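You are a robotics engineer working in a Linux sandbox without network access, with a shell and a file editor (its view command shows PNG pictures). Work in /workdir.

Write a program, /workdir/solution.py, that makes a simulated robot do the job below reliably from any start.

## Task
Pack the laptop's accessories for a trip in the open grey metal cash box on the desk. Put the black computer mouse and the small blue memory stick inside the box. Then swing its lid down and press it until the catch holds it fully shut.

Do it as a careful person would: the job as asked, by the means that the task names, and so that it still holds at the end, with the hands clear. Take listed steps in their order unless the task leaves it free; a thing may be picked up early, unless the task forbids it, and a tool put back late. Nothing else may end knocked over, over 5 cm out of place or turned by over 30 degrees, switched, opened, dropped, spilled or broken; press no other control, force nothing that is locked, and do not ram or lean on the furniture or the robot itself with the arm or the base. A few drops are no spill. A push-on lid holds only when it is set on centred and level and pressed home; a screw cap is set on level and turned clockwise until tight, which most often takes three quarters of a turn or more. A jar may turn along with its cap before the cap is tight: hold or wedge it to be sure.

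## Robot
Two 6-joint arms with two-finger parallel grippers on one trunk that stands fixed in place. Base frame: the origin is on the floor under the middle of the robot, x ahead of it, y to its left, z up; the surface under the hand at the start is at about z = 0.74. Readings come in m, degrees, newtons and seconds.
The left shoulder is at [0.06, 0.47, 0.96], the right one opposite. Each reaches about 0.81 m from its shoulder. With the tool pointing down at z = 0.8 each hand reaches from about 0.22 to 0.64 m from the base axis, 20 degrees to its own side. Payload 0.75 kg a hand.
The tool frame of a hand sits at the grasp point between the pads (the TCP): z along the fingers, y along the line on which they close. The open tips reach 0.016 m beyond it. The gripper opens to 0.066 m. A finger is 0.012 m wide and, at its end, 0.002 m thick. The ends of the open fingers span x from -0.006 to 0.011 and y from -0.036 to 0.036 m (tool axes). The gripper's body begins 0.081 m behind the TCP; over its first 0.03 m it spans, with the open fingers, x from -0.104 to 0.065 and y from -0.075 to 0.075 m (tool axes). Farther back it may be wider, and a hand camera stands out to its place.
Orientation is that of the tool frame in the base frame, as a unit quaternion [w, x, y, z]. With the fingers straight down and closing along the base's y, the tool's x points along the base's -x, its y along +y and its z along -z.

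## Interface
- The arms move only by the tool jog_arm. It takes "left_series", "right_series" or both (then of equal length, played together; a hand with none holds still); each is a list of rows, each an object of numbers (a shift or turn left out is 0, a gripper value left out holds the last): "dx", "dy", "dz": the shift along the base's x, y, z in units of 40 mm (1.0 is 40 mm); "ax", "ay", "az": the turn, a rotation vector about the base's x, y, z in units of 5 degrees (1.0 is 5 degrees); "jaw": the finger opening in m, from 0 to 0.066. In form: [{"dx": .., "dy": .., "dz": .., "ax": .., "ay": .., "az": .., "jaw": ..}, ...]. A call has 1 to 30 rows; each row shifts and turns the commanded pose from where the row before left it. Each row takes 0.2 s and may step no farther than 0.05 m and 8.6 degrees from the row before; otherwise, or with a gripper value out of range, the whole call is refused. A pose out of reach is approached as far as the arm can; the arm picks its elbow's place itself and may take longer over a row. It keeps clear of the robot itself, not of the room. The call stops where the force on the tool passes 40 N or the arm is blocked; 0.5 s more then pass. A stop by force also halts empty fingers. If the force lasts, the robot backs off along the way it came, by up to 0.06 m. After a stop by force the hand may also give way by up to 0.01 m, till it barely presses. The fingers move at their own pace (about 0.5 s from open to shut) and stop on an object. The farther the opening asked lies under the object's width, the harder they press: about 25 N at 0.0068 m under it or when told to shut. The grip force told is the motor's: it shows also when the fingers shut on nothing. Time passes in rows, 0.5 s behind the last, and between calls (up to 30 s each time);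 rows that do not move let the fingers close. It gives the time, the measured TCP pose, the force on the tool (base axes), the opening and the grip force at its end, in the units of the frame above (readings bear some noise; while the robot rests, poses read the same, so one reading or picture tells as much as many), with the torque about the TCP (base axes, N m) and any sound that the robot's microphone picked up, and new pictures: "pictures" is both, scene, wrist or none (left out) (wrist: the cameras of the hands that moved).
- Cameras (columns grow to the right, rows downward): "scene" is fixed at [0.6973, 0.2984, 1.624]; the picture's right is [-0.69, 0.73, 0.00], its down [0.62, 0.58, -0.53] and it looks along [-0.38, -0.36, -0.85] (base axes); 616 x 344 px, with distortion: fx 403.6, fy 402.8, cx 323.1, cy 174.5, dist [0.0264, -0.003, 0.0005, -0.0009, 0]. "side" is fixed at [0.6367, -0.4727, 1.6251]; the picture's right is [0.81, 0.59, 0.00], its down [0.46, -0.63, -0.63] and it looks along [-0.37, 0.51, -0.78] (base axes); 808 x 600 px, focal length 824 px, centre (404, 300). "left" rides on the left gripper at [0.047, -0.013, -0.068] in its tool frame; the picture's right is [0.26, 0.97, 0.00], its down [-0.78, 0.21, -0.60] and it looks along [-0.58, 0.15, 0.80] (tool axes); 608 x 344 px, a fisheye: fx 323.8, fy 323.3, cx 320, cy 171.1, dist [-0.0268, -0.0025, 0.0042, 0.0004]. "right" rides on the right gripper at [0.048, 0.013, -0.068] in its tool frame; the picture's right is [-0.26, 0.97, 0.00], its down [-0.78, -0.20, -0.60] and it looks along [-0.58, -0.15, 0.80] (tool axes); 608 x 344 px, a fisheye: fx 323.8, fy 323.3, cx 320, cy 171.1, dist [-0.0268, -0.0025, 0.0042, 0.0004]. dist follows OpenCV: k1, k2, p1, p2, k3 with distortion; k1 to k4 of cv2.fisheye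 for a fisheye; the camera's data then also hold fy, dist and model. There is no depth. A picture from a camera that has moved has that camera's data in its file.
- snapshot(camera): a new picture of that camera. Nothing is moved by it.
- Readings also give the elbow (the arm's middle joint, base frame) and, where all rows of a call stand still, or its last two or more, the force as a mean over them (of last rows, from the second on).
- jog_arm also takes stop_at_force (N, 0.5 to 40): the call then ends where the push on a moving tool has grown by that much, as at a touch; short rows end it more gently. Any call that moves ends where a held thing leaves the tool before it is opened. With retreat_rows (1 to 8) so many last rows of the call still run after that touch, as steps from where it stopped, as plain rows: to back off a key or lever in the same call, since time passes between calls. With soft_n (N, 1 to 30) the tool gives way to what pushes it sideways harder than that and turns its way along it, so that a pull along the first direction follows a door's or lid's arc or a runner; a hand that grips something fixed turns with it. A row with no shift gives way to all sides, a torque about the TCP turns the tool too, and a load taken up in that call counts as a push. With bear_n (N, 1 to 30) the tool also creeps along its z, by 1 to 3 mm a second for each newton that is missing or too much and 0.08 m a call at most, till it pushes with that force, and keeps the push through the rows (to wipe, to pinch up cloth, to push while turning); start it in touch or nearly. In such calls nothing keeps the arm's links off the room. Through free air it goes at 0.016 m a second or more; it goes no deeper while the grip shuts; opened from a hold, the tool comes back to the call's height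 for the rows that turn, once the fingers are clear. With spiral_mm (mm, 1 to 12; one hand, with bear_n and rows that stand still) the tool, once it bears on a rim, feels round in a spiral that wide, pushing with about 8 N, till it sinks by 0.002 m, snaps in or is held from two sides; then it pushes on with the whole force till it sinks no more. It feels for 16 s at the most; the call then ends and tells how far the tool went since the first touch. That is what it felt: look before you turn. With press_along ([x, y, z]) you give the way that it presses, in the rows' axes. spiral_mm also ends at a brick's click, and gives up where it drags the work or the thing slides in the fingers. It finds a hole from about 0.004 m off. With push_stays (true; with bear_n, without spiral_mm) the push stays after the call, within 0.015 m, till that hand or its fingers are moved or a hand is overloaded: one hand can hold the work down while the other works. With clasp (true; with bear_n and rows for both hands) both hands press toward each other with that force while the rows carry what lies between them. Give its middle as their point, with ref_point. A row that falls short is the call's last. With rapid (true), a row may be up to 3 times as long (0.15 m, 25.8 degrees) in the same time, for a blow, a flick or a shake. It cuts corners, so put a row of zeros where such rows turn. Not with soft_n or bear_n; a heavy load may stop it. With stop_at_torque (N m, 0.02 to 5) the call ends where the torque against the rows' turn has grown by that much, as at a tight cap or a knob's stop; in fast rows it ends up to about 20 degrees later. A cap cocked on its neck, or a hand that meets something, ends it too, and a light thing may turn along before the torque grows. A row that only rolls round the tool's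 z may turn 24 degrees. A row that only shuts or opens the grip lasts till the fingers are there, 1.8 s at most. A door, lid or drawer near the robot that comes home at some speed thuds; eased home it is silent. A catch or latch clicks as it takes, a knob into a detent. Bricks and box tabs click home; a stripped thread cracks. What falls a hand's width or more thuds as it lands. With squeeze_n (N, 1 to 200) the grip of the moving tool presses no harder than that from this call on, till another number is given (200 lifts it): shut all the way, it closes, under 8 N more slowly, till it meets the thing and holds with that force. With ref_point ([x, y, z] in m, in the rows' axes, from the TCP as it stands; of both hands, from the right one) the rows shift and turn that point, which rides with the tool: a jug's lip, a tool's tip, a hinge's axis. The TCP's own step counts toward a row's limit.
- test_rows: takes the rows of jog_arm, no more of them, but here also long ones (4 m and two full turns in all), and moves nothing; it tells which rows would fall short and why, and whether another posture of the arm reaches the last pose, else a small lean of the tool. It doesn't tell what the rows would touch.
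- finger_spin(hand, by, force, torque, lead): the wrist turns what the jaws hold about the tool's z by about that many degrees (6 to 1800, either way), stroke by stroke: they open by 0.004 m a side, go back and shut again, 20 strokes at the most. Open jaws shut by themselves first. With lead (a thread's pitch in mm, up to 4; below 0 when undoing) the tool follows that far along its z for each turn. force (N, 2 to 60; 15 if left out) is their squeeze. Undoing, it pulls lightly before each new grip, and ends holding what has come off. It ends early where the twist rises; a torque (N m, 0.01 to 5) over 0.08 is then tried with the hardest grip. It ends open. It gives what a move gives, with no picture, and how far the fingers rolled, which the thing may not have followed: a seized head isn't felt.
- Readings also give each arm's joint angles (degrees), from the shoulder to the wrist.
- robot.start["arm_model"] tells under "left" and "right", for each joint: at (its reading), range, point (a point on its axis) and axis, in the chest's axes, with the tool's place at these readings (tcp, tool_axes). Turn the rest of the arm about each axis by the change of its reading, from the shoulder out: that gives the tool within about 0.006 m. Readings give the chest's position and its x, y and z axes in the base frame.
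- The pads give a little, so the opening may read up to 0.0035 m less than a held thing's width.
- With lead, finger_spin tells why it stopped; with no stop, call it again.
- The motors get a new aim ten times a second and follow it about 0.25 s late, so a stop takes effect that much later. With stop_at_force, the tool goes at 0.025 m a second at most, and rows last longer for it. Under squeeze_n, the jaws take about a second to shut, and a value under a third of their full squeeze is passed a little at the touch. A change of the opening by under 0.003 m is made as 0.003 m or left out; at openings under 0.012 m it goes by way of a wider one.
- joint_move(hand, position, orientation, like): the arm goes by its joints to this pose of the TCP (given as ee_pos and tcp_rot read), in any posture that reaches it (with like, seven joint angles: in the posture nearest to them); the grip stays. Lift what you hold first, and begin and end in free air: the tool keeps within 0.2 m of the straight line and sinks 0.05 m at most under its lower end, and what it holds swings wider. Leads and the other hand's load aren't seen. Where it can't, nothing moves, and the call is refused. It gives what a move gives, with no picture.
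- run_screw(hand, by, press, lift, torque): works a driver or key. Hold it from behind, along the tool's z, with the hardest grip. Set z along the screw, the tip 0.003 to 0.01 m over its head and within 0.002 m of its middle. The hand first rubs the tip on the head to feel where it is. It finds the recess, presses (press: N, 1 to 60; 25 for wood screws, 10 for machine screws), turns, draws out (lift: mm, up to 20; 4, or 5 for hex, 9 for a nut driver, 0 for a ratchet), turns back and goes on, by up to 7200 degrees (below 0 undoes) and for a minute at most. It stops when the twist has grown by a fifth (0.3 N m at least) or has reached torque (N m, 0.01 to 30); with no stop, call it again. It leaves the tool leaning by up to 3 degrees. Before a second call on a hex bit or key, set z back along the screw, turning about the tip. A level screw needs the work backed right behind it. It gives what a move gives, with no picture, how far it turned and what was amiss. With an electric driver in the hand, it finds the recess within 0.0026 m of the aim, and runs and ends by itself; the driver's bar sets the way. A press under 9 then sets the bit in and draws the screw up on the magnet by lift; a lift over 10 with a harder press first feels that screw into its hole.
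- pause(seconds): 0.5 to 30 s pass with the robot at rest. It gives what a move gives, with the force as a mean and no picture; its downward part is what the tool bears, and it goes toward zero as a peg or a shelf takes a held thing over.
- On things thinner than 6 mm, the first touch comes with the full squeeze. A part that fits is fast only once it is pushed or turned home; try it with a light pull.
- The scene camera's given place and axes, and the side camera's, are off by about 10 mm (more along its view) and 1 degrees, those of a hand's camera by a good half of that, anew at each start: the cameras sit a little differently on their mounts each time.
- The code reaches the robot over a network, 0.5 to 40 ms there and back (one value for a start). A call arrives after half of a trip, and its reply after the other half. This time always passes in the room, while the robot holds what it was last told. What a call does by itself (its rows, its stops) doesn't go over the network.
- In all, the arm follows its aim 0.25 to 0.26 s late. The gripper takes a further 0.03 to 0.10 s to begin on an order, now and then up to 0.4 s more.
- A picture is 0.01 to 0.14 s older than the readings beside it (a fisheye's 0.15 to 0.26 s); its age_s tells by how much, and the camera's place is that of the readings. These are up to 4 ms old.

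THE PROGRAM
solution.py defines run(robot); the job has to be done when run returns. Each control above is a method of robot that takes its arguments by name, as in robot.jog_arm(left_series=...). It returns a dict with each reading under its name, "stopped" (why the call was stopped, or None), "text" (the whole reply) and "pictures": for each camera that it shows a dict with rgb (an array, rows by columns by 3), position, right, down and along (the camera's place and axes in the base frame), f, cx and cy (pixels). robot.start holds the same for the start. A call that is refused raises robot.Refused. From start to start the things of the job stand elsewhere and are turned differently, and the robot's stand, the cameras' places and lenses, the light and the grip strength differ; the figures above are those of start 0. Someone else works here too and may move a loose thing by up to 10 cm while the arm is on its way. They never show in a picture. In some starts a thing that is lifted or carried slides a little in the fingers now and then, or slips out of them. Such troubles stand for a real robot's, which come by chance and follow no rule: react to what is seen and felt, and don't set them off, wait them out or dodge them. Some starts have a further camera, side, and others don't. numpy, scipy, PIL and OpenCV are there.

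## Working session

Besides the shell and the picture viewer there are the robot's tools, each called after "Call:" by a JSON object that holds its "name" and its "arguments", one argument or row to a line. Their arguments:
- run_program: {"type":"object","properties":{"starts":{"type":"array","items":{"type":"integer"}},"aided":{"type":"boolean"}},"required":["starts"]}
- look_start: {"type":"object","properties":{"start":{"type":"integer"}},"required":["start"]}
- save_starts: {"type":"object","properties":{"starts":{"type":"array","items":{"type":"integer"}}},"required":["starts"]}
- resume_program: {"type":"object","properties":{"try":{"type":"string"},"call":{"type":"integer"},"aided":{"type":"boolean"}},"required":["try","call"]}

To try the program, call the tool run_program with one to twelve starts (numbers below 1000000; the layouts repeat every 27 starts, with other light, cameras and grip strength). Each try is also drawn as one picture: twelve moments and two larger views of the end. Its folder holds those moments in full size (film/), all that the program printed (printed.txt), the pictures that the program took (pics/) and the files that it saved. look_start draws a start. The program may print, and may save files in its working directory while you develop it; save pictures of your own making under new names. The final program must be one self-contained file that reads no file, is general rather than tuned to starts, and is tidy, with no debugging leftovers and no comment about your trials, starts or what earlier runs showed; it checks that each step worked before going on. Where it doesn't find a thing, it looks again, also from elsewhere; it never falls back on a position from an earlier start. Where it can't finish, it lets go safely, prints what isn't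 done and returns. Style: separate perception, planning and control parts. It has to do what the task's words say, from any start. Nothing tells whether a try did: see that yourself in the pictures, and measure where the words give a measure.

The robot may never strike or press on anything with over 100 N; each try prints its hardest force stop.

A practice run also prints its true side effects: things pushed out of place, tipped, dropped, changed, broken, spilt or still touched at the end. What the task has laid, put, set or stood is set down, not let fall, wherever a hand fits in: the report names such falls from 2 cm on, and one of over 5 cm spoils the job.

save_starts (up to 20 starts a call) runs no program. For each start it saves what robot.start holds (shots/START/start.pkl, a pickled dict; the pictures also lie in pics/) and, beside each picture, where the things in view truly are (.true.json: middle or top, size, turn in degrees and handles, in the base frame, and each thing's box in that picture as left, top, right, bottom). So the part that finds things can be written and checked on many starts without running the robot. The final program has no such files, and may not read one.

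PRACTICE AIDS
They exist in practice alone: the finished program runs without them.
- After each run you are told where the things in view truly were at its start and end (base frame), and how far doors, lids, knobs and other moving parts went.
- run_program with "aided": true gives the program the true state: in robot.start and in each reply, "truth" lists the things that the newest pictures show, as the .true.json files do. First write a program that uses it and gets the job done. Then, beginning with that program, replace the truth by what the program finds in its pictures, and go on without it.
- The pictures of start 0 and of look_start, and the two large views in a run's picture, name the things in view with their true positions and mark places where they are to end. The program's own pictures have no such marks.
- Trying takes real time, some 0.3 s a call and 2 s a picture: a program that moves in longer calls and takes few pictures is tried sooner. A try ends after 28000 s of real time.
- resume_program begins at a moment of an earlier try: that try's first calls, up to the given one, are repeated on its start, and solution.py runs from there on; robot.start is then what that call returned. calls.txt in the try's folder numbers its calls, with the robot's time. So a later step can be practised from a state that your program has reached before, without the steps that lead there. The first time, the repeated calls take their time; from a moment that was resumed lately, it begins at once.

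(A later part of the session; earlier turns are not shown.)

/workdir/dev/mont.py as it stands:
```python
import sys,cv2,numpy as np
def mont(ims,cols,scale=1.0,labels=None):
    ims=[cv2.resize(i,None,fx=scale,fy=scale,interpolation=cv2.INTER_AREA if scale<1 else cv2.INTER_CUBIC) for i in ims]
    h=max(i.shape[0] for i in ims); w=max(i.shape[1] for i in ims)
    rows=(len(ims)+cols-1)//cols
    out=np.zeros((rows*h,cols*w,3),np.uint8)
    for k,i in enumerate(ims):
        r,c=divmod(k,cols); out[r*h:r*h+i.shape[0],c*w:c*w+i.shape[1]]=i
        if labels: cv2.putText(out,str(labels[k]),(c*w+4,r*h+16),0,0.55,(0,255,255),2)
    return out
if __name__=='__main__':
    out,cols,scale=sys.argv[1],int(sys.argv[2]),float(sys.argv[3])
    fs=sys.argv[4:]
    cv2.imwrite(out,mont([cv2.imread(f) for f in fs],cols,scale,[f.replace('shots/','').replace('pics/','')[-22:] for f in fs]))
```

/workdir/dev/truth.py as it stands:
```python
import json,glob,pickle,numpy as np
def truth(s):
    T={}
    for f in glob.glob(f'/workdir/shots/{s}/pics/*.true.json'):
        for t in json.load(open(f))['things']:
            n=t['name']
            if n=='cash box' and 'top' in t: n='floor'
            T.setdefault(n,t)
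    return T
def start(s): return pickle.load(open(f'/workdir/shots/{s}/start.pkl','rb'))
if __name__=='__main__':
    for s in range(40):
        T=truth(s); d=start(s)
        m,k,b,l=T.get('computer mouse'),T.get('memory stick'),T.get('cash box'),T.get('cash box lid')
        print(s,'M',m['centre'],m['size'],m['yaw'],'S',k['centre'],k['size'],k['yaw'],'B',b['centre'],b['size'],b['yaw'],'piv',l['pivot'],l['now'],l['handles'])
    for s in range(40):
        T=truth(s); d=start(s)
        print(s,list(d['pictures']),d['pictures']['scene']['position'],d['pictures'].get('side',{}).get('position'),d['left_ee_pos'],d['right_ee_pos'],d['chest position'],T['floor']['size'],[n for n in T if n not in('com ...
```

View /tmp/a.png

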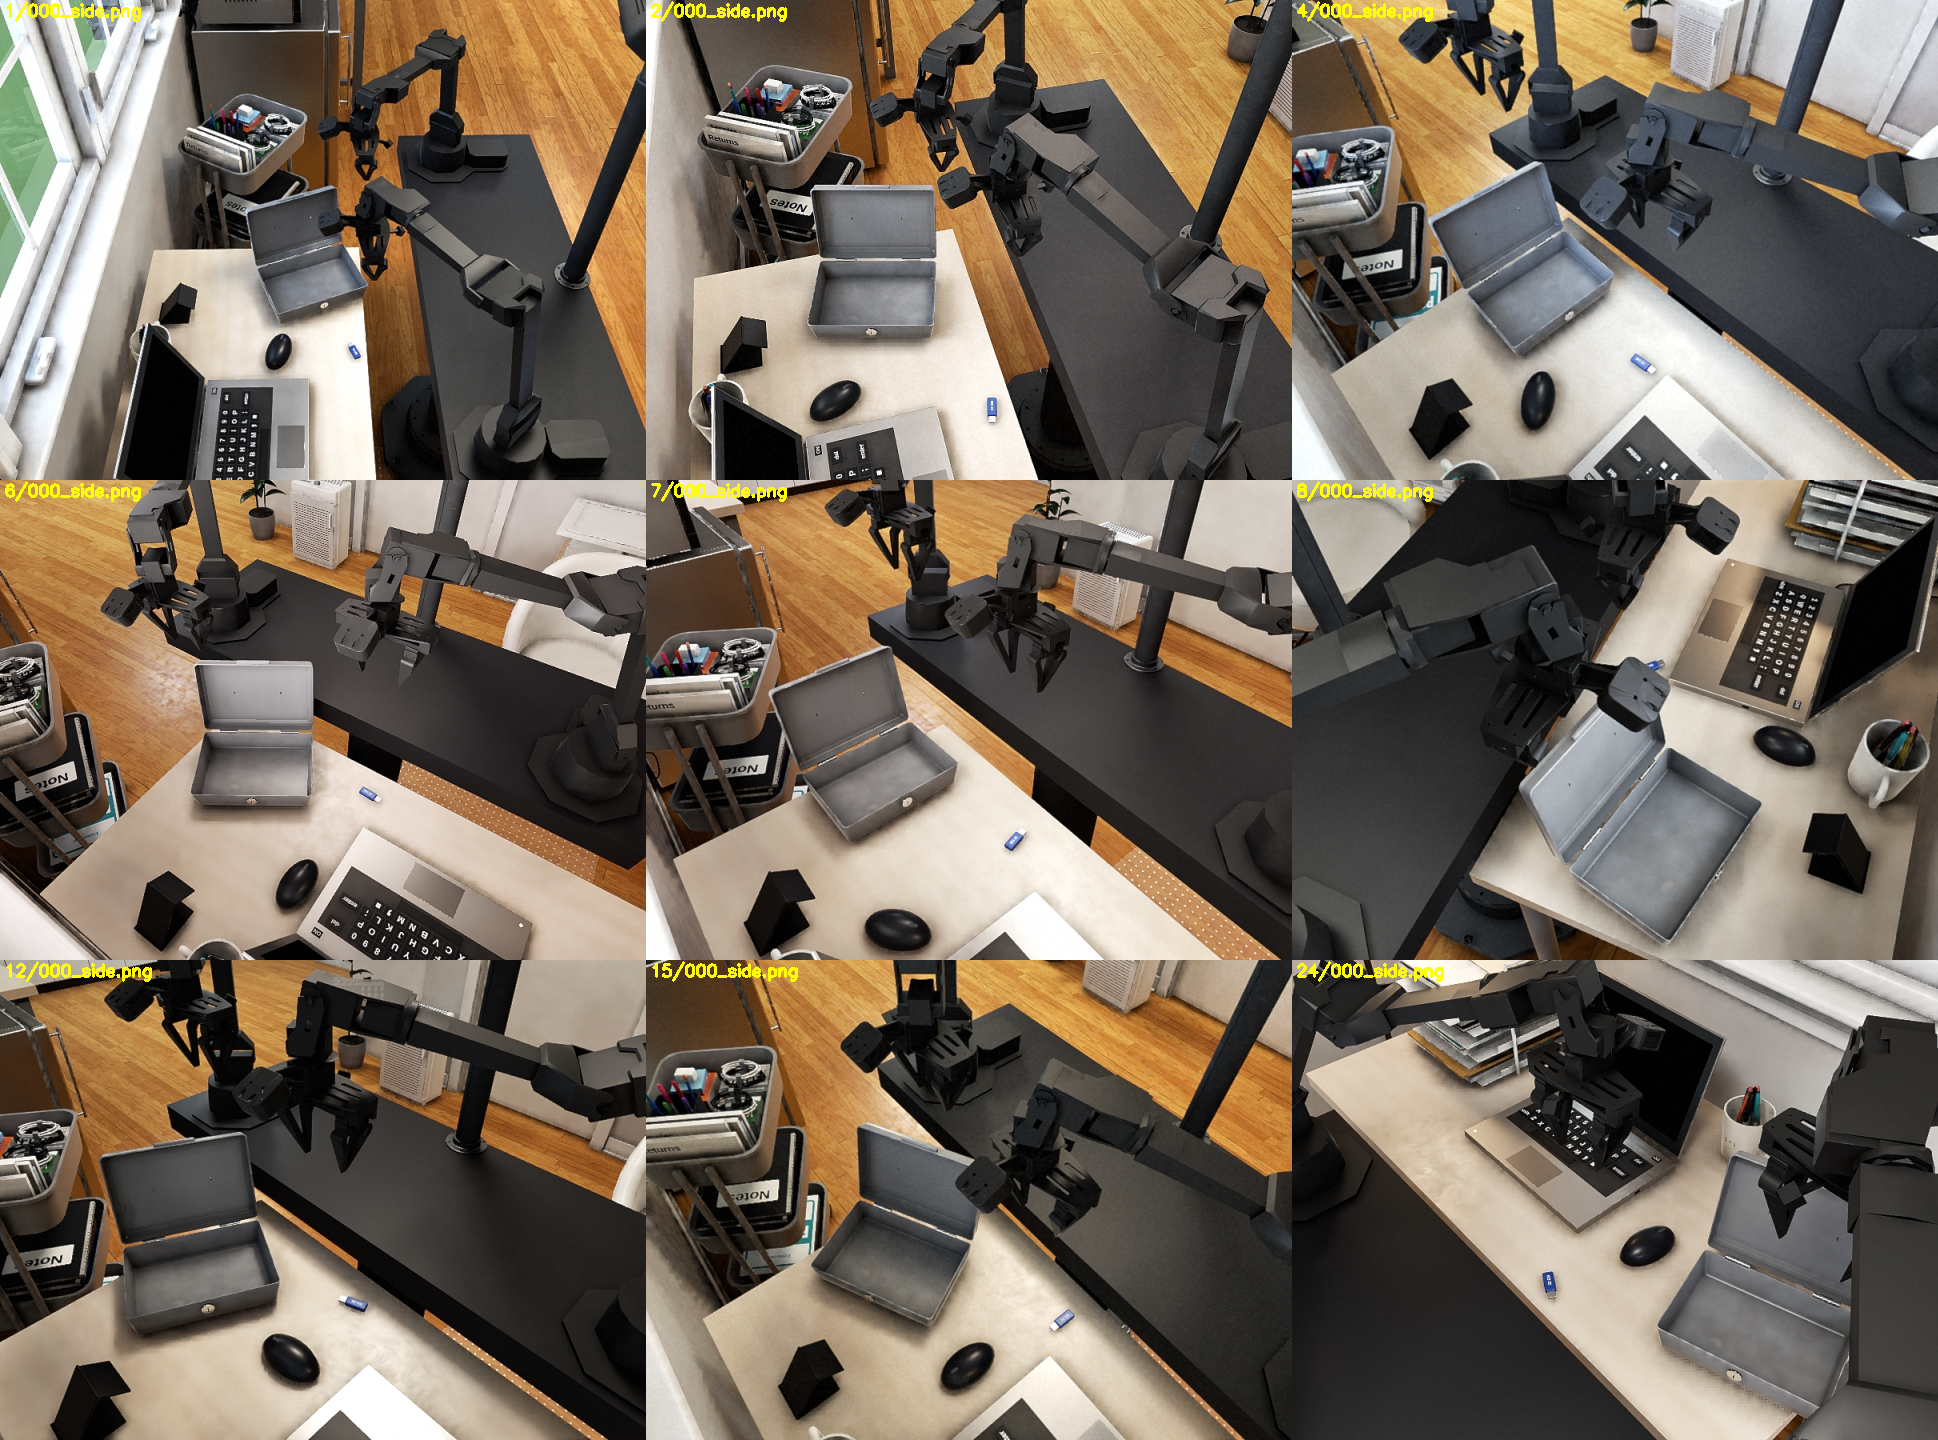

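View /tmp/b.png

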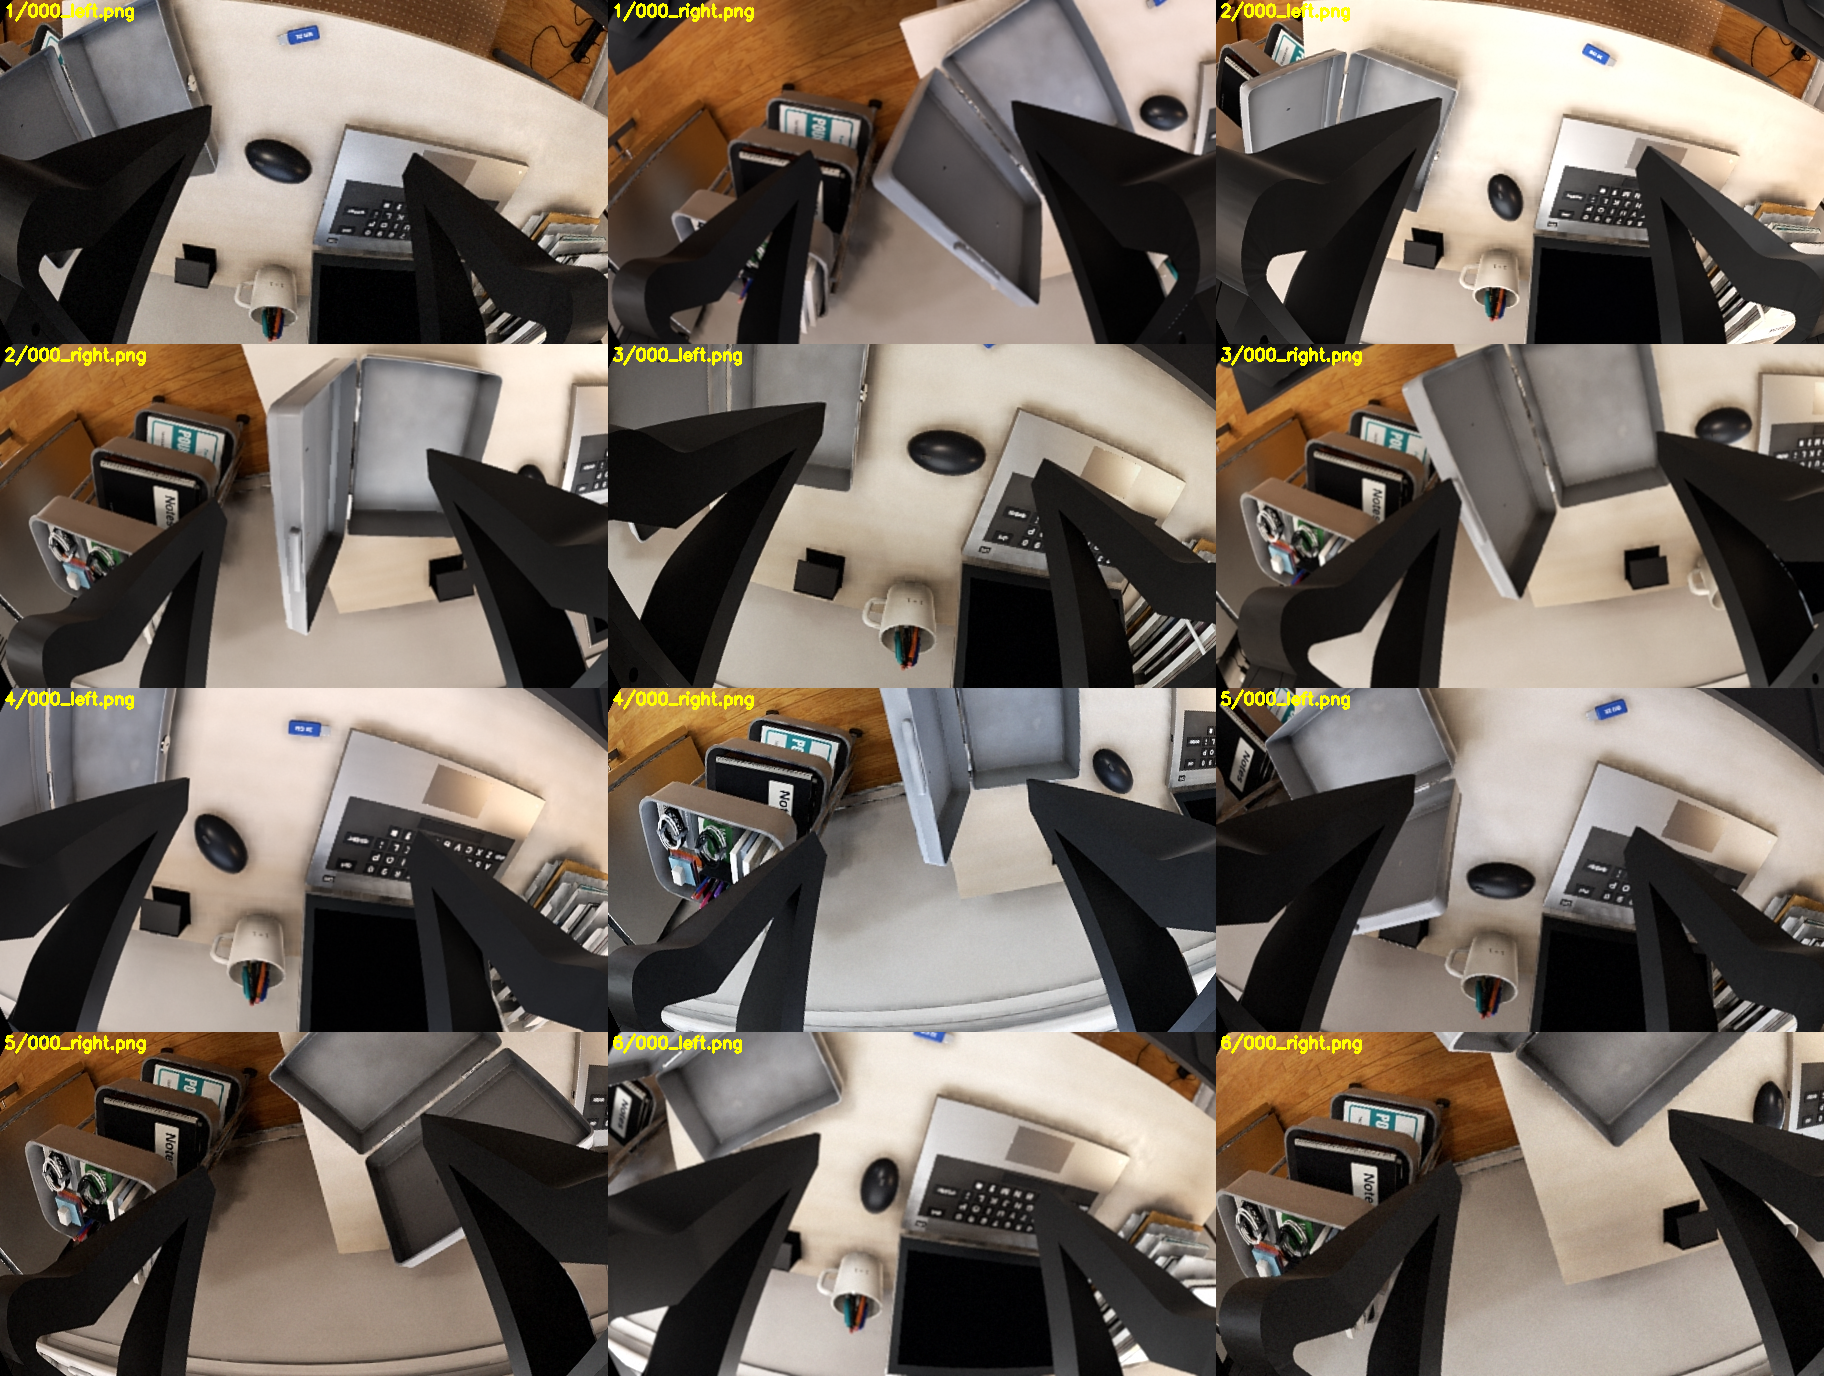

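```bash
cd /workdir/dev; cat > reach.py <<'E'
from truth import *
import cv2
from mont import mont
L=np.array([.06,.47]);R=np.array([.06,-.47])
ims=[]
for s in range(27):
    T=truth(s)
    m,k,l=T.get('computer mouse'),T.get('memory stick'),T.get('cash box lid')
    ax=np.array(l['axis'][:2]); yaw=np.arctan2(-ax[1],-ax[0]); u=np.array([np.cos(yaw),np.sin(yaw)]); v=np.array([-u[1],u[0]])
    c=np.array(l['pivot'][:2])-0.086*v
    d=lambda p,S: np.linalg.norm(np.array(p[:2])-S)
    rad=np.array(m['centre'][:2])-L
    rel=(m['yaw']-np.degrees(np.arctan2(rad[1],rad[0]))+90)%180-90
    key=T.get('laptop enter key')
    print(s,'mouse L %.3f (rel %4.0f) R %.3f | stick L %.3f R %.3f | box L %.3f R %.3f yaw %4.0f | lidtop L %.3f R %.3f'%(d(m['centre'],L),rel,d(m['centre'],R),d(k['centre'],L),d(k['centre'],R),d(c,L),d(c,R),np.degrees(yaw),d(l['handles'][0],L),d(l['handles'][0],R)), key and key['centre'])
    im=np.full((300,330,3),255,np.uint8); P=lambda p:(int(165-p[1]*380),int(300-(p[0]-.05)*380))
    for S in (L,R):
        for r in (.6,.7): cv2.circle(im,P(S),int(r*380),(200,200,200),1)
    poly=lambda pts,col: cv2.polylines(im,[np.array([P(p) for p in pts])],True,col,1,cv2.LINE_AA)
    poly([c+a*.125*u+b*.084*v for a,b in((1,1),(1,-1),(-1,-1),(-1,1))],(0,0,0))
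    poly([c+a*.125*u+b*v for a,b in((1,.086),(1,.155),(-1,.155),(-1,.086))],(0,0,255))
    for o,col in ((m,(0,0,0)),(k,(255,0,0))):
        a=np.radians(o['yaw']);uu=np.array([np.cos(a),np.sin(a)]);vv=np.array([-uu[1],uu[0]])
        poly([np.array(o['centre'][:2])+np.cos(t)*o['size'][0]/2*uu+np.sin(t)*o['size'][1]/2*vv for t in np.linspace(0,6.28,20)],col)
    if key: cv2.circle(im,P(key['centre']),3,(0,150,0),-1)
    cv2.putText(im,str(s),(5,20),0,.6,(0,0,0),2)
    ims.append(im)
cv2.imwrite('/tmp/a.png',mont(ims,7,0.8))
E
python3 reach.py
```

```text
0 mouse L 0.613 (rel  -57) R 0.740 | stick L 0.439 R 0.565 | box L 0.707 R 0.455 yaw  -18 | lidtop L 0.620 R 0.579 [0.457, 0.242, 0.757]
1 mouse L 0.571 (rel  -74) R 0.787 | stick L 0.432 R 0.687 | box L 0.651 R 0.577 yaw -159 | lidtop L 0.783 R 0.533 [0.607, 0.292, 0.757]
2 mouse L 0.633 (rel   56) R 0.798 | stick L 0.356 R 0.733 | box L 0.688 R 0.576 yaw  165 | lidtop L 0.778 R 0.465 None
3 mouse L 0.487 (rel  -37) R 0.679 | stick L 0.375 R 0.627 | box L 0.622 R 0.480 yaw -175 | lidtop L 0.750 R 0.388 [0.457, 0.242, 0.757]
4 mouse L 0.645 (rel   87) R 0.655 | stick L 0.463 R 0.621 | box L 0.697 R 0.434 yaw  178 | lidtop L 0.820 R 0.345 [0.457, 0.192, 0.757]
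5 mouse L 0.586 (rel  -41) R 0.747 | stick L 0.347 R 0.675 | box L 0.664 R 0.460 yaw  -55 | lidtop L 0.659 R 0.593 [0.457, 0.242, 0.757]
6 mouse L 0.603 (rel   36) R 0.730 | stick L 0.421 R 0.624 | box L 0.675 R 0.465 yaw  122 | lidtop L 0.699 R 0.336 [0.507, 0.192, 0.757]
7 mouse L 0.600 (rel  -18) R 0.806 | stick L 0.417 R 0.658 | box L 0.695 R 0.509 yaw -179 | lidtop L 0.815 R 0.428 [0.507, 0.292, 0.757]
8 mouse L 0.580 (rel   30) R 0.769 | stick L 0.335 R 0.712 | box L 0.680 R 0.511 yaw   77 | lidtop L 0.591 R 0.455 [0.457, 0.242, 0.757]
9 mouse L 0.585 (rel   84) R 0.856 | stick L 0.326 R 0.762 | box L 0.652 R 0.619 yaw -170 | lidtop L 0.772 R 0.548 [0.557, 0.342, 0.757]
10 mouse L 0.560 (rel   22) R 0.633 | stick L 0.491 R 0.585 | box L 0.708 R 0.435 yaw  -40 | lidtop L 0.664 R 0.571 [0.407, 0.192, 0.757]
11 mouse L 0.572 (rel   51) R 0.687 | stick L 0.332 R 0.684 | box L 0.656 R 0.446 yaw -118 | lidtop L 0.771 R 0.490 [0.457, 0.242, 0.757]
12 mouse L 0.499 (rel  -33) R 0.654 | stick L 0.424 R 0.583 | box L 0.691 R 0.478 yaw  154 | lidtop L 0.777 R 0.353 [0.457, 0.242, 0.757]
13 mouse L 0.477 (rel   35) R 0.751 | stick L 0.401 R 0.689 | box L 0.611 R 0.569 yaw -153 | lidtop L 0.747 R 0.528 None
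14 mouse L 0.530 (rel   62) R 0.665 | stick L 0.446 R 0.627 | box L 0.754 R 0.564 yaw -104 | lidtop L 0.864 R 0.659 [0.507, 0.242, 0.757]
15 mouse L 0.551 (rel   47) R 0.649 | stick L 0.411 R 0.605 | box L 0.738 R 0.469 yaw  117 | lidtop L 0.744 R 0.337 [0.457, 0.192, 0.757]
16 mouse L 0.547 (rel   33) R 0.746 | stick L 0.422 R 0.647 | box L 0.615 R 0.502 yaw -130 | lidtop L 0.744 R 0.514 None
17 mouse L 0.484 (rel  -25) R 0.666 | stick L 0.506 R 0.498 | box L 0.698 R 0.526 yaw  124 | lidtop L 0.713 R 0.391 [0.457, 0.242, 0.757]
18 mouse L 0.471 (rel   59) R 0.642 | stick L 0.395 R 0.607 | box L 0.645 R 0.449 yaw -104 | lidtop L 0.739 R 0.519 [0.457, 0.242, 0.757]
19 mouse L 0.519 (rel  -59) R 0.699 | stick L 0.389 R 0.651 | box L 0.662 R 0.540 yaw -167 | lidtop L 0.791 R 0.478 [0.507, 0.292, 0.757]
20 mouse L 0.560 (rel  -45) R 0.732 | stick L 0.539 R 0.501 | box L 0.663 R 0.525 yaw  -95 | lidtop L 0.754 R 0.619 [0.457, 0.242, 0.757]
21 mouse L 0.563 (rel   15) R 0.614 | stick L 0.457 R 0.555 | box L 0.681 R 0.429 yaw -174 | lidtop L 0.811 R 0.351 [0.457, 0.192, 0.757]
22 mouse L 0.606 (rel   13) R 0.777 | stick L 0.484 R 0.689 | box L 0.602 R 0.475 yaw    4 | lidtop L 0.477 R 0.590 None
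23 mouse L 0.549 (rel   53) R 0.730 | stick L 0.421 R 0.579 | box L 0.781 R 0.533 yaw -177 | lidtop L 0.899 R 0.477 [0.457, 0.242, 0.757]
24 mouse L 0.571 (rel   42) R 0.624 | stick L 0.435 R 0.588 | box L 0.760 R 0.452 yaw  -73 | lidtop L 0.798 R 0.583 [0.507, 0.192, 0.757]
25 mouse L 0.541 (rel  -71) R 0.772 | stick L 0.390 R 0.728 | box L 0.655 R 0.529 yaw  -91 | lidtop L 0.740 R 0.627 None
26 mouse L 0.598 (rel   28) R 0.795 | stick L 0.438 R 0.703 | box L 0.592 R 0.534 yaw -168 | lidtop L 0.722 R 0.452 None
```

View /tmp/a.png

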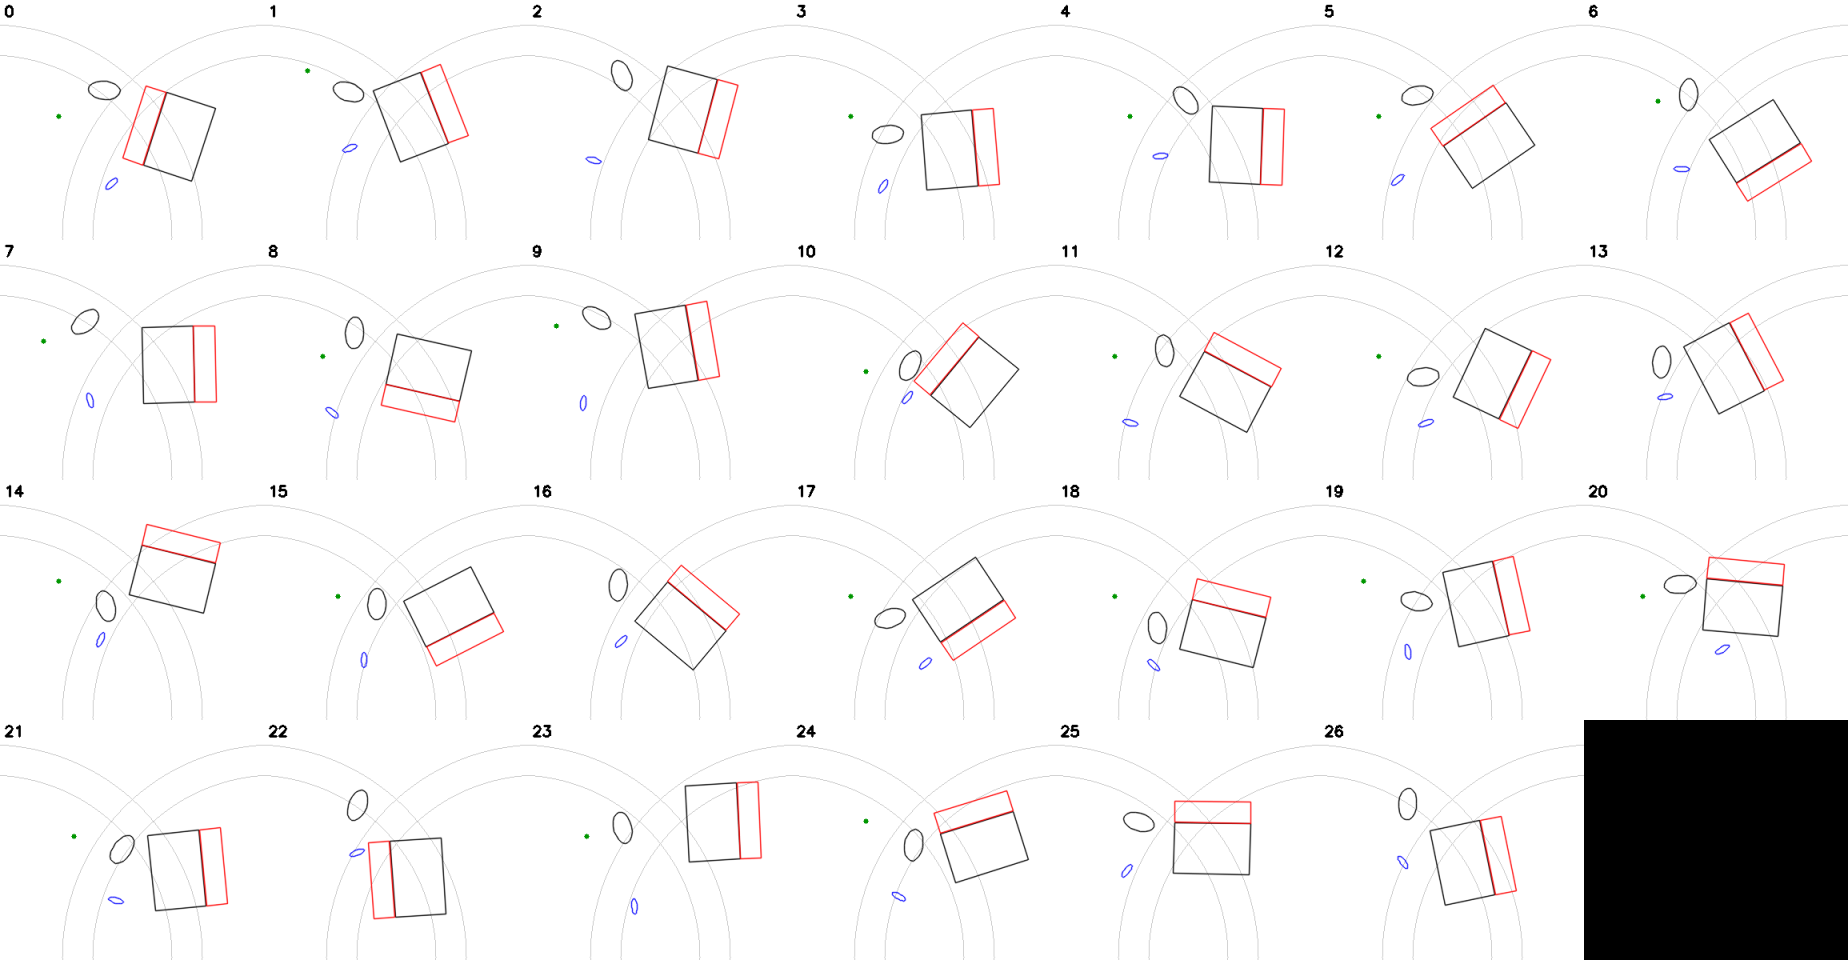

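```bash
cd /workdir
cat > dev/lib.py <<'E'
import numpy as np, cv2, pickle
from scipy.spatial.transform import Rotation as Rot
def q2R(q): return Rot.from_quat([q[1],q[2],q[3],q[0]]).as_matrix()
def R2q(R):
    q=Rot.from_matrix(R).as_quat(); return [float(q[3]),float(q[0]),float(q[1]),float(q[2])]
def rv(v): return Rot.from_rotvec(v).as_matrix()
DOWN=np.diag([-1.,1,-1])
def ori(yaw=0,pitch=0,roll=0):
    return rv([0,0,np.radians(yaw)])@DOWN@rv([0,np.radians(pitch),0])@rv([np.radians(roll),0,0])
def project(cam,P):
    P=np.asarray(P,float)-cam['position']
    x,y,z=P@cam['right'],P@cam['down'],P@cam['along']
    fy=cam.get('fy',cam['f']); d=cam.get('dist')
    if cam.get('model')=='fisheye':
        r=np.hypot(x,y); t=np.arctan2(r,z); t2=t*t
        s=t*(1+t2*(d[0]+t2*(d[1]+t2*(d[2]+t2*d[3]))))/np.maximum(r,1e-9)
        u,v=x*s,y*s
    else:
        u,v=x/z,y/z
        if d is not None:
            r2=u*u+v*v; k=1+r2*(d[0]+r2*(d[1]+r2*d[4]))
            u,v=u*k+2*d[2]*u*v+d[3]*(r2+2*u*u), v*k+d[2]*(r2+2*v*v)+2*d[3]*u*v
    return np.stack([cam['f']*u+cam['cx'],fy*v+cam['cy']],-1)
class Dev:
    def __init__(s,robot):
        s.r=robot; s.last=robot.start; s.log=[]
        s.cmd={h:(np.array(s.last[h+'_ee_pos']),q2R(s.last[h+'_tcp_rot'])) for h in('left','right')}
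    def pose(s,h): return np.array(s.last[h+'_ee_pos']),q2R(s.last[h+'_tcp_rot'])
    def keep(s,r,tag):
        s.last={**s.last,**r}; s.log.append((tag,r)); return r
    def go(s,h,p,R=None,jaw=None,step=.03,ang=6,hold=0,tag='',**kw):
        p0,R0=s.cmd[h]; p=np.array(p,float); R=R0 if R is None else R
        w=Rot.from_matrix(R@R0.T).as_rotvec(degrees=True); d=p-p0
        n=max(1,int(np.ceil(max(np.linalg.norm(d)/step,np.linalg.norm(w)/ang))))
        row=dict(zip(('dx','dy','dz','ax','ay','az'),map(float,[*(d/n/.04),*(w/n/5)])))
        if jaw is not None: row['jaw']=jaw
        rows=[row]*n+[{'dx':0.}]*hold
        while rows:
            k=dict(kw)
            if len(rows)>30: k.pop('pictures',None)
            r=s.keep(s.r.jog_arm(**{h+'_series':rows[:30]},**k),tag); rows=rows[30:]
            if r['stopped']: break
        s.cmd[h]=(p,R)
        pm,Rm=s.pose(h)
        print(tag,h,'t',r['clock'],'err',np.round((pm-p)*1000,1),np.round(Rot.from_matrix(Rm@R.T).as_rotvec(degrees=True),1),'F',r[h+'_ft_force'],'w',r[h+'_gripper_width'],r[h+'_grasp_force'],r['stopped'])
        return r
    def snap(s,c,tag=''):
        r=s.r.snapshot(camera=c); s.log.append((tag,{**s.last,**r})); return r
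    def save(s): pickle.dump([('start',s.r.start)]+s.log,open('log.pkl','wb'))
E
cat > solution.py <<'E'
import sys,os
def run(robot):
    print(os.getcwd(),os.listdir('.'),os.path.exists('/workdir/dev'))
    print([a for a in dir(robot) if not a.startswith('_')])
    r=robot.jog_arm(left_series=[{'dx':0.}]); print(r['text']); print(r.keys())
    for i in range(3):
        r=robot.jog_arm(left_series=[{'dx':0.}]); print(r['left_ee_pos'],r['clock'])
    for i in range(6):
        r=robot.jog_arm(left_series=[{'dx':0.05}]); print('2mm',r['left_ee_pos'],r['clock'])
    for i in range(6):
        r=robot.jog_arm(left_series=[{'dx':-0.05}]); print('-2mm',r['left_ee_pos'],r['clock'])
    for i in range(3):
        r=robot.jog_arm(left_series=[{'dx':1.0}]); print('40mm',r['left_ee_pos'],r['left_tcp_rot'],r['left_ft_force'],r['clock'])
    for i in range(3):
        r=robot.jog_arm(left_series=[{'dx':-1.0}]); print('-40mm',r['left_ee_pos'],r['left_tcp_rot'],r['left_ft_force'],r['clock'])
    r=robot.snapshot(camera='left'); print(r.keys(), r['text'])
    print(robot.test_rows(left_series=[{'dx':5.0,'dz':-7.0},{'dx':5.0}]))
    print(r.get('truth'))
E
```

```text
(no output)
```

Call:
{"name": "run_program", "arguments": {
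  "starts": [0],
  "aided": true
}}

```text
start 0: the program ran to its end; ended at 16 s after 24 calls; force stops 0; side effects: none; picture: runs/003_start0/film.png
truly, at the start (base frame, m): computer mouse middle [0.542, 0.091, 0.757], turned 85.0 degrees; cash box top [0.389, -0.156, 0.744], turned -18.0 degrees; memory stick middle [0.235, 0.067, 0.744], turned 132.0 degrees; cash box lid middle [0.43, -0.032, 0.874], turned to 105.0 degrees (shut 0.0, open 105.0); cash box middle [0.389, -0.156, 0.766], turned -18.0 degrees; laptop enter key middle [0.457, 0.242, 0.757], slid to -0.0 (shut 0.0, open 0.001); laptop period key middle [0.434, 0.288, 0.757], slid to -0.0 (shut 0.0, open 0.001); laptop delete key middle [0.502, 0.238, 0.757], slid to -0.0 (shut 0.0, open 0.001); laptop semicolon key middle [0.457, 0.277, 0.757], slid to -0.0 (shut 0.0, open 0.001)
truly, at the end (base frame, m): computer mouse middle [0.542, 0.091, 0.757], turned 85.0 degrees; cash box top [0.389, -0.156, 0.744], turned -18.0 degrees; memory stick middle [0.235, 0.067, 0.744], turned 132.0 degrees; cash box lid middle [0.43, -0.032, 0.874], turned to 105.0 degrees (shut 0.0, open 105.0); cash box middle [0.389, -0.156, 0.766], turned -18.0 degrees
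truly, parts that move: cash box lid turns from 0 (shut) to 105 (open) degrees: 105 at the start, 105 to 105 on the way, 105 at the end; laptop enter key slides from 0 (shut) to 1 (open) mm: -0 at the start, -0 to -0 on the way, -0 at the end; laptop period key slides from 0 (shut) to 1 (open) mm: -0 at the start, -0 to -0 on the way, -0 at the end; laptop delete key slides from 0 (shut) to 1 (open) mm: -0 at the start, -0 to -0 on the way, -0 at the end; laptop semicolon key slides from 0 (shut) to 1 (open) mm: -0 at the start, -0 to -0 on the way, -0 at the end; laptop power button slides from 0 (shut) to 1 (open) mm: -0 at the start, -0 to -0 on the way, -0 at the end; laptop p key slides from 0 (shut) to 1 (open) mm: -0 at the start, -0 to -0 on the way, -0 at the end; laptop l key slides from 0 (shut) to 1 (open) mm: -0 at the start, -0 to -0 on the way, -0 at the end
 1.0798] 10.3
-2mm [0.2933, 0.0269, 1.0756] 11.0
-2mm [0.2914, 0.0262, 1.0754] 11.7
40mm [0.3125, 0.0302, 1.0865] [-0.004, 0.0, 1.0, 0.005] [-1.1, 3.2, -0.2] 12.6
40mm [0.3152, 0.0298, 1.0845] [-0.004, 0.0, 1.0, 0.004] [-4.1, 6.7, -4.4] 13.3
40mm [0.3171, 0.0305, 1.082] [-0.005, 0.0, 1.0, 0.006] [4.5, -8.2, 5.2] 14.0
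-40mm [0.2798, 0.0281, 1.0753] [-0.005, 0.002, 1.0, 0.009] [12.3, -25.0, 10.4] 14.9
-40mm [0.2387, 0.0278, 1.0721] [-0.008, 0.001, 1.0, 0.017] [10.5, -24.2, 11.8] 15.6
-40mm [0.1973, 0.0274, 1.0728] [-0.006, 0.002, 1.0, 0.015] [8.0, -23.8, 9.7] 16.4
dict_keys(['stopped', 'text', 'taken', 'truth', 'pictures']) taken
{'stopped': None, 'text': 'left hand would fall short: row 2 (row 2: joint 2 at its end (1 is at the shoulder); short by 0.12 m and 0.0 degrees; no clear posture reaches the last pose from here)', 'left hand would fall short': 'row 2 (row 2: joint 2 at its end (1 is at the shoulder); short by 0.12 m and 0.0 degrees; no clear posture reaches the last pose from here)', 'truth': [{'name': 'computer mouse', 'centre': [0.542, 0.091, 0.757], 'size': [0.105, 0.06, 0.034], 'yaw': 85.0, 'tilt': 0, 'foot_top_z': [0.74, 0.774]}, {'name': 'cash box', 'top': [0.389, -0.156, 0.744], 'size': [0.229, 0.147], 'yaw': -18.0}, {'name': 'memory stick', 'centre': [0.235, 0.067, 0.744], 'size': [0.05, 0.018, 0.009], 'yaw': 132.0, 'tilt': 0, 'foot_top_z': [0.74, 0.749]}, {'name': 'cash box lid', 'centre': [0.43, -0.032, 0.874], 'handles': [[0.432, -0.026, 0.96]], 'moves': 'turns', 'axis': [-0.95, 0.31, 0.0], 'pivot': [0.416, -0.074, 0.794], 'now': 105.0, 'shut_open': [0.0, 105.0]}, {'name': 'cash box', 'centre': [0.389, -0.156, 0.766], 'size': [0.25, 0.168, 0.053], 'yaw': -18.0, 'tilt': 0, 'foot_top_z': [0.74, 0.793]}], 'pictures': {}}
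[{'name': 'computer mouse', 'centre': [0.542, 0.091, 0.757], 'size': [0.105, 0.06, 0.034], 'yaw': 85.0, 'tilt': 0, 'foot_top_z': [0.74, 0.774]}, {'name': 'cash box', 'top': [0.389, -0.156, 0.744], 'size': [0.229, 0.147], 'yaw': -18.0}, {'name': 'memory stick', 'centre': [0.235, 0.067, 0.744], 'size': [0.05, 0.018, 0.009], 'yaw': 132.0, 'tilt': 0, 'foot_top_z': [0.74, 0.749]}, {'name': 'cash box lid', 'centre': [0.43, -0.032, 0.874], 'handles': [[0.432, -0.026, 0.96]], 'moves': 'turns', 'axis': [-0.95, 0.31, 0.0], 'pivot': [0.416, -0.074, 0.794], 'now': 105.0, 'shut_open': [0.0, 105.0]}, {'name': 'cash box', 'centre': [0.389, -0.156, 0.766], 'size': [0.25, 0.168, 0.053], 'yaw': -18.0, 'tilt': 0, 'foot_top_z': [0.74, 0.793]}]
```

```bash
cd /workdir; ls -R runs | head -40; head -c 3500 runs/003_start0/printed.txt; cat runs/003_start0/calls.txt | head -30
```

```text
runs:
003_start0

runs/003_start0:
calls.txt
film
film.png
pics
printed.txt
solution.py

runs/003_start0/film:
00_0s.png
01_0s.png
02_5s.png
03_5s.png
04_5s.png
05_10s.png
06_10s.png
07_16s.png
08_16s.png
09_16s.png
10_16s.png
11_16s.png

runs/003_start0/pics:
000_left.json
000_left.png
000_right.json
000_right.png
000_scene.json
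000_scene.png
000_side.json
000_side.png
026_left.json
026_left.png
/workdir/runs/003_start0 ['.link', 'solution.py', 'printed.txt', 'pics'] True
['Refused', 'start']
clock: 0.8
left_ee_pos: [0.2892, 0.0278, 1.0835]
left_tcp_rot: [-0.004, 0.001, 1.0, 0.006]
left_ft_force: [7.6, -15.9, 10.8]
left_mean force: [6.11, -12.45, 8.31]
left_ft_torque: [0.38, 0.15, -0.03]
left_gripper_width: 0.066
left_grasp_force: 0.0
left_joint angles: [62.6, 35.8, 0.0, 31.6, 0.1, 113.4, 62.5]
left_elbow: [0.163, 0.271, 1.1678]
right_ee_pos: [0.3053, -0.1795, 1.0668]
right_tcp_rot: [-0.004, 0.0, 1.0, -0.003]
right_ft_force: [-3.6, -4.3, -3.5]
right_mean force: [-2.17, -3.21, -3.01]
right_ft_torque: [0.33, -0.12, 0.03]
right_gripper_width: 0.066
right_grasp_force: 0.0
right_joint angles: [49.8, 4.5, 0.0, 83.2, 0.1, 93.0, 49.7]
right_elbow: [0.1129, -0.4071, 1.254]
left joints allow a turn about the tool's z of: [230.0, -110.0]
chest position: [-0.0002, 0.0001, 0.9599]
chest axes: [[1.0, 0.0, 0.0], [0.0, 1.0, 0.0], [0.0, 0.0, 1.0]]
dict_keys(['stopped', 'text', 'clock', 'left_ee_pos', 'left_tcp_rot', 'left_ft_force', 'left_mean force', 'left_ft_torque', 'left_gripper_width', 'left_grasp_force', 'left_joint angles', 'left_elbow', 'right_ee_pos', 'right_tcp_rot', 'right_ft_force', 'right_mean force', 'right_ft_torque', 'right_gripper_width', 'right_grasp_force', 'right_joint angles', 'right_elbow', "left joints allow a turn about the tool's z of", 'chest position', 'chest axes', 'truth', 'pictures'])
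[0.2892, 0.0278, 1.0834] 1.5
[0.2892, 0.0278, 1.0834] 2.2
[0.2892, 0.0278, 1.0833] 3.0
2mm [0.2899, 0.0278, 1.0833] 3.7
2mm [0.2908, 0.0282, 1.0871] 4.4
2mm [0.2931, 0.029, 1.0872] 5.2
2mm [0.2949, 0.0295, 1.0902] 5.9
2mm [0.2971, 0.03, 1.0898] 6.6
2mm [0.3, 0.0298, 1.0901] 7.3
-2mm [0.2996, 0.0301, 1.0881] 8.1
-2mm [0.2978, 0.0291, 1.0866] 8.8
-2mm [0.2967, 0.0281, 1.0822] 9.5
-2mm [0.2951, 0.028, 1.0798] 10.3
-2mm [0.2933, 0.0269, 1.0756] 11.0
-2mm [0.2914, 0.0262, 1.0754] 11.7
40mm [0.3125, 0.0302, 1.0865] [-0.004, 0.0, 1.0, 0.005] [-1.1, 3.2, -0.2] 12.6
40mm [0.3152, 0.0298, 1.0845] [-0.004, 0.0, 1.0, 0.004] [-4.1, 6.7, -4.4] 13.3
40mm [0.3171, 0.0305, 1.082] [-0.005, 0.0, 1.0, 0.006] [4.5, -8.2, 5.2] 14.0
-40mm [0.2798, 0.0281, 1.0753] [-0.005, 0.002, 1.0, 0.009] [12.3, -25.0, 10.4] 14.9
-40mm [0.2387, 0.0278, 1.0721] [-0.008, 0.001, 1.0, 0.017] [10.5, -24.2, 11.8] 15.6
-40mm [0.1973, 0.0274, 1.0728] [-0.006, 0.002, 1.0, 0.015] [8.0, -23.8, 9.7] 16.4
dict_keys(['stopped', 'text', 'taken', 'truth', 'pictures']) taken
{'stopped': None, 'text': 'left hand would fall short: row 2 (row 2: joint 2 at its end (1 is at the shoulder); short by 0.12 m and 0.0 degrees; no clear posture reaches the last pose from here)', 'left hand would fall short': 'row 2 (row 2: joint 2 at its end (1 is at the shoulder); short by 0.12 m and 0.0 degrees; no clear posture reaches the last pose from here)', 'truth': [{'name': 'computer mouse', 'centre': [0.542, 0.091, 0.757], 'size': [0.105, 0.06, 0.034], 'yaw': 85.0, 'tilt': 0, 'foot_top_z': [0.74, 0.774]}, {'name': 'cash box', 'top': [0.389, -0.156, 0.744], 'size': [0.229, 0.147], 'yaw': -18.0}, {'name': 'memory stick', 'centre': [0.235, 0.067, 0.744], 'size': [0.05, 0.018, 0.009], 'yaw': 132.0, 'tilt': 0, 'foot_top_z': [0.74, 0.749]}, {'name':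 'cash box lid', 'centre': [0.43, -0.032, 0.874], 'handles': [[0.432, -0.026, 0.96]], 'moves': 'turns', 'axis': [-0.95, 0.31, 0.0], 'pivot': [0.416, -0.074, 0.794], 'now': 105.0, 'shut_open': [0.0, 105.0]}, {'name': 'cash box', 'centre': [0.389, -0.156, 0.766], 'size1 0.8 s jog_arm
2 1.5 s jog_arm
3 2.2 s jog_arm
4 3.0 s jog_arm
5 3.7 s jog_arm
6 4.4 s jog_arm
7 5.2 s jog_arm
8 5.9 s jog_arm
9 6.6 s jog_arm
10 7.3 s jog_arm
11 8.1 s jog_arm
12 8.8 s jog_arm
13 9.5 s jog_arm
14 10.3 s jog_arm
15 11.0 s jog_arm
16 11.7 s jog_arm
17 12.6 s jog_arm
18 13.3 s jog_arm
19 14.0 s jog_arm
20 14.9 s jog_arm
21 15.6 s jog_arm
22 16.4 s jog_arm
23 16.5 s snapshot
24 16.5 s test_rows
```

```bash
cd /workdir; cat > solution.py <<'E'
import sys
sys.path.insert(0,'/workdir/dev')
from lib import *
def run(robot):
    d=Dev(robot)
    p,R=d.cmd['right']
    for i in range(8): d.go('right',p+[0,0,-.001*(i+1)],tag='small')
    for i in range(3):
        d.go('right',p+[.05,-.05,.03],tag='out'); d.go('right',p,tag='back')
    d.go('left',[.25,.3,1.08],ori(0),tag='park')
    k=0
    for pos,yaw,pit in [((.30,-.22,1.08),0,0),((.28,-.2,1.05),0,15),((.3,-.3,1.0),45,0),((.38,-.33,1.0),90,0),((.38,-.3,.92),90,0),((.45,-.28,.95),135,0),((.3,-.22,.92),20,0),((.25,-.2,.9),0,0),((.38,-.17,.9),60,0),((.38,-.25,1.08),60,0)]:
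        d.go('right',pos,ori(yaw,pit),tag=f'v{k}',pictures='both',hold=2); k+=1
    for jaw in (0.04,0.018,0.0):
        d.go('right',d.cmd['right'][0],jaw=jaw,hold=4,tag='jaw',pictures='wrist')
    for yaw in (0,45,90,135,180):
        d.go('right',(.42,-.25,1.1),ori(yaw),jaw=.066,tag='shape',hold=2); d.snap('side','shape')
    d.save()
E
```

```text
(no output)
```

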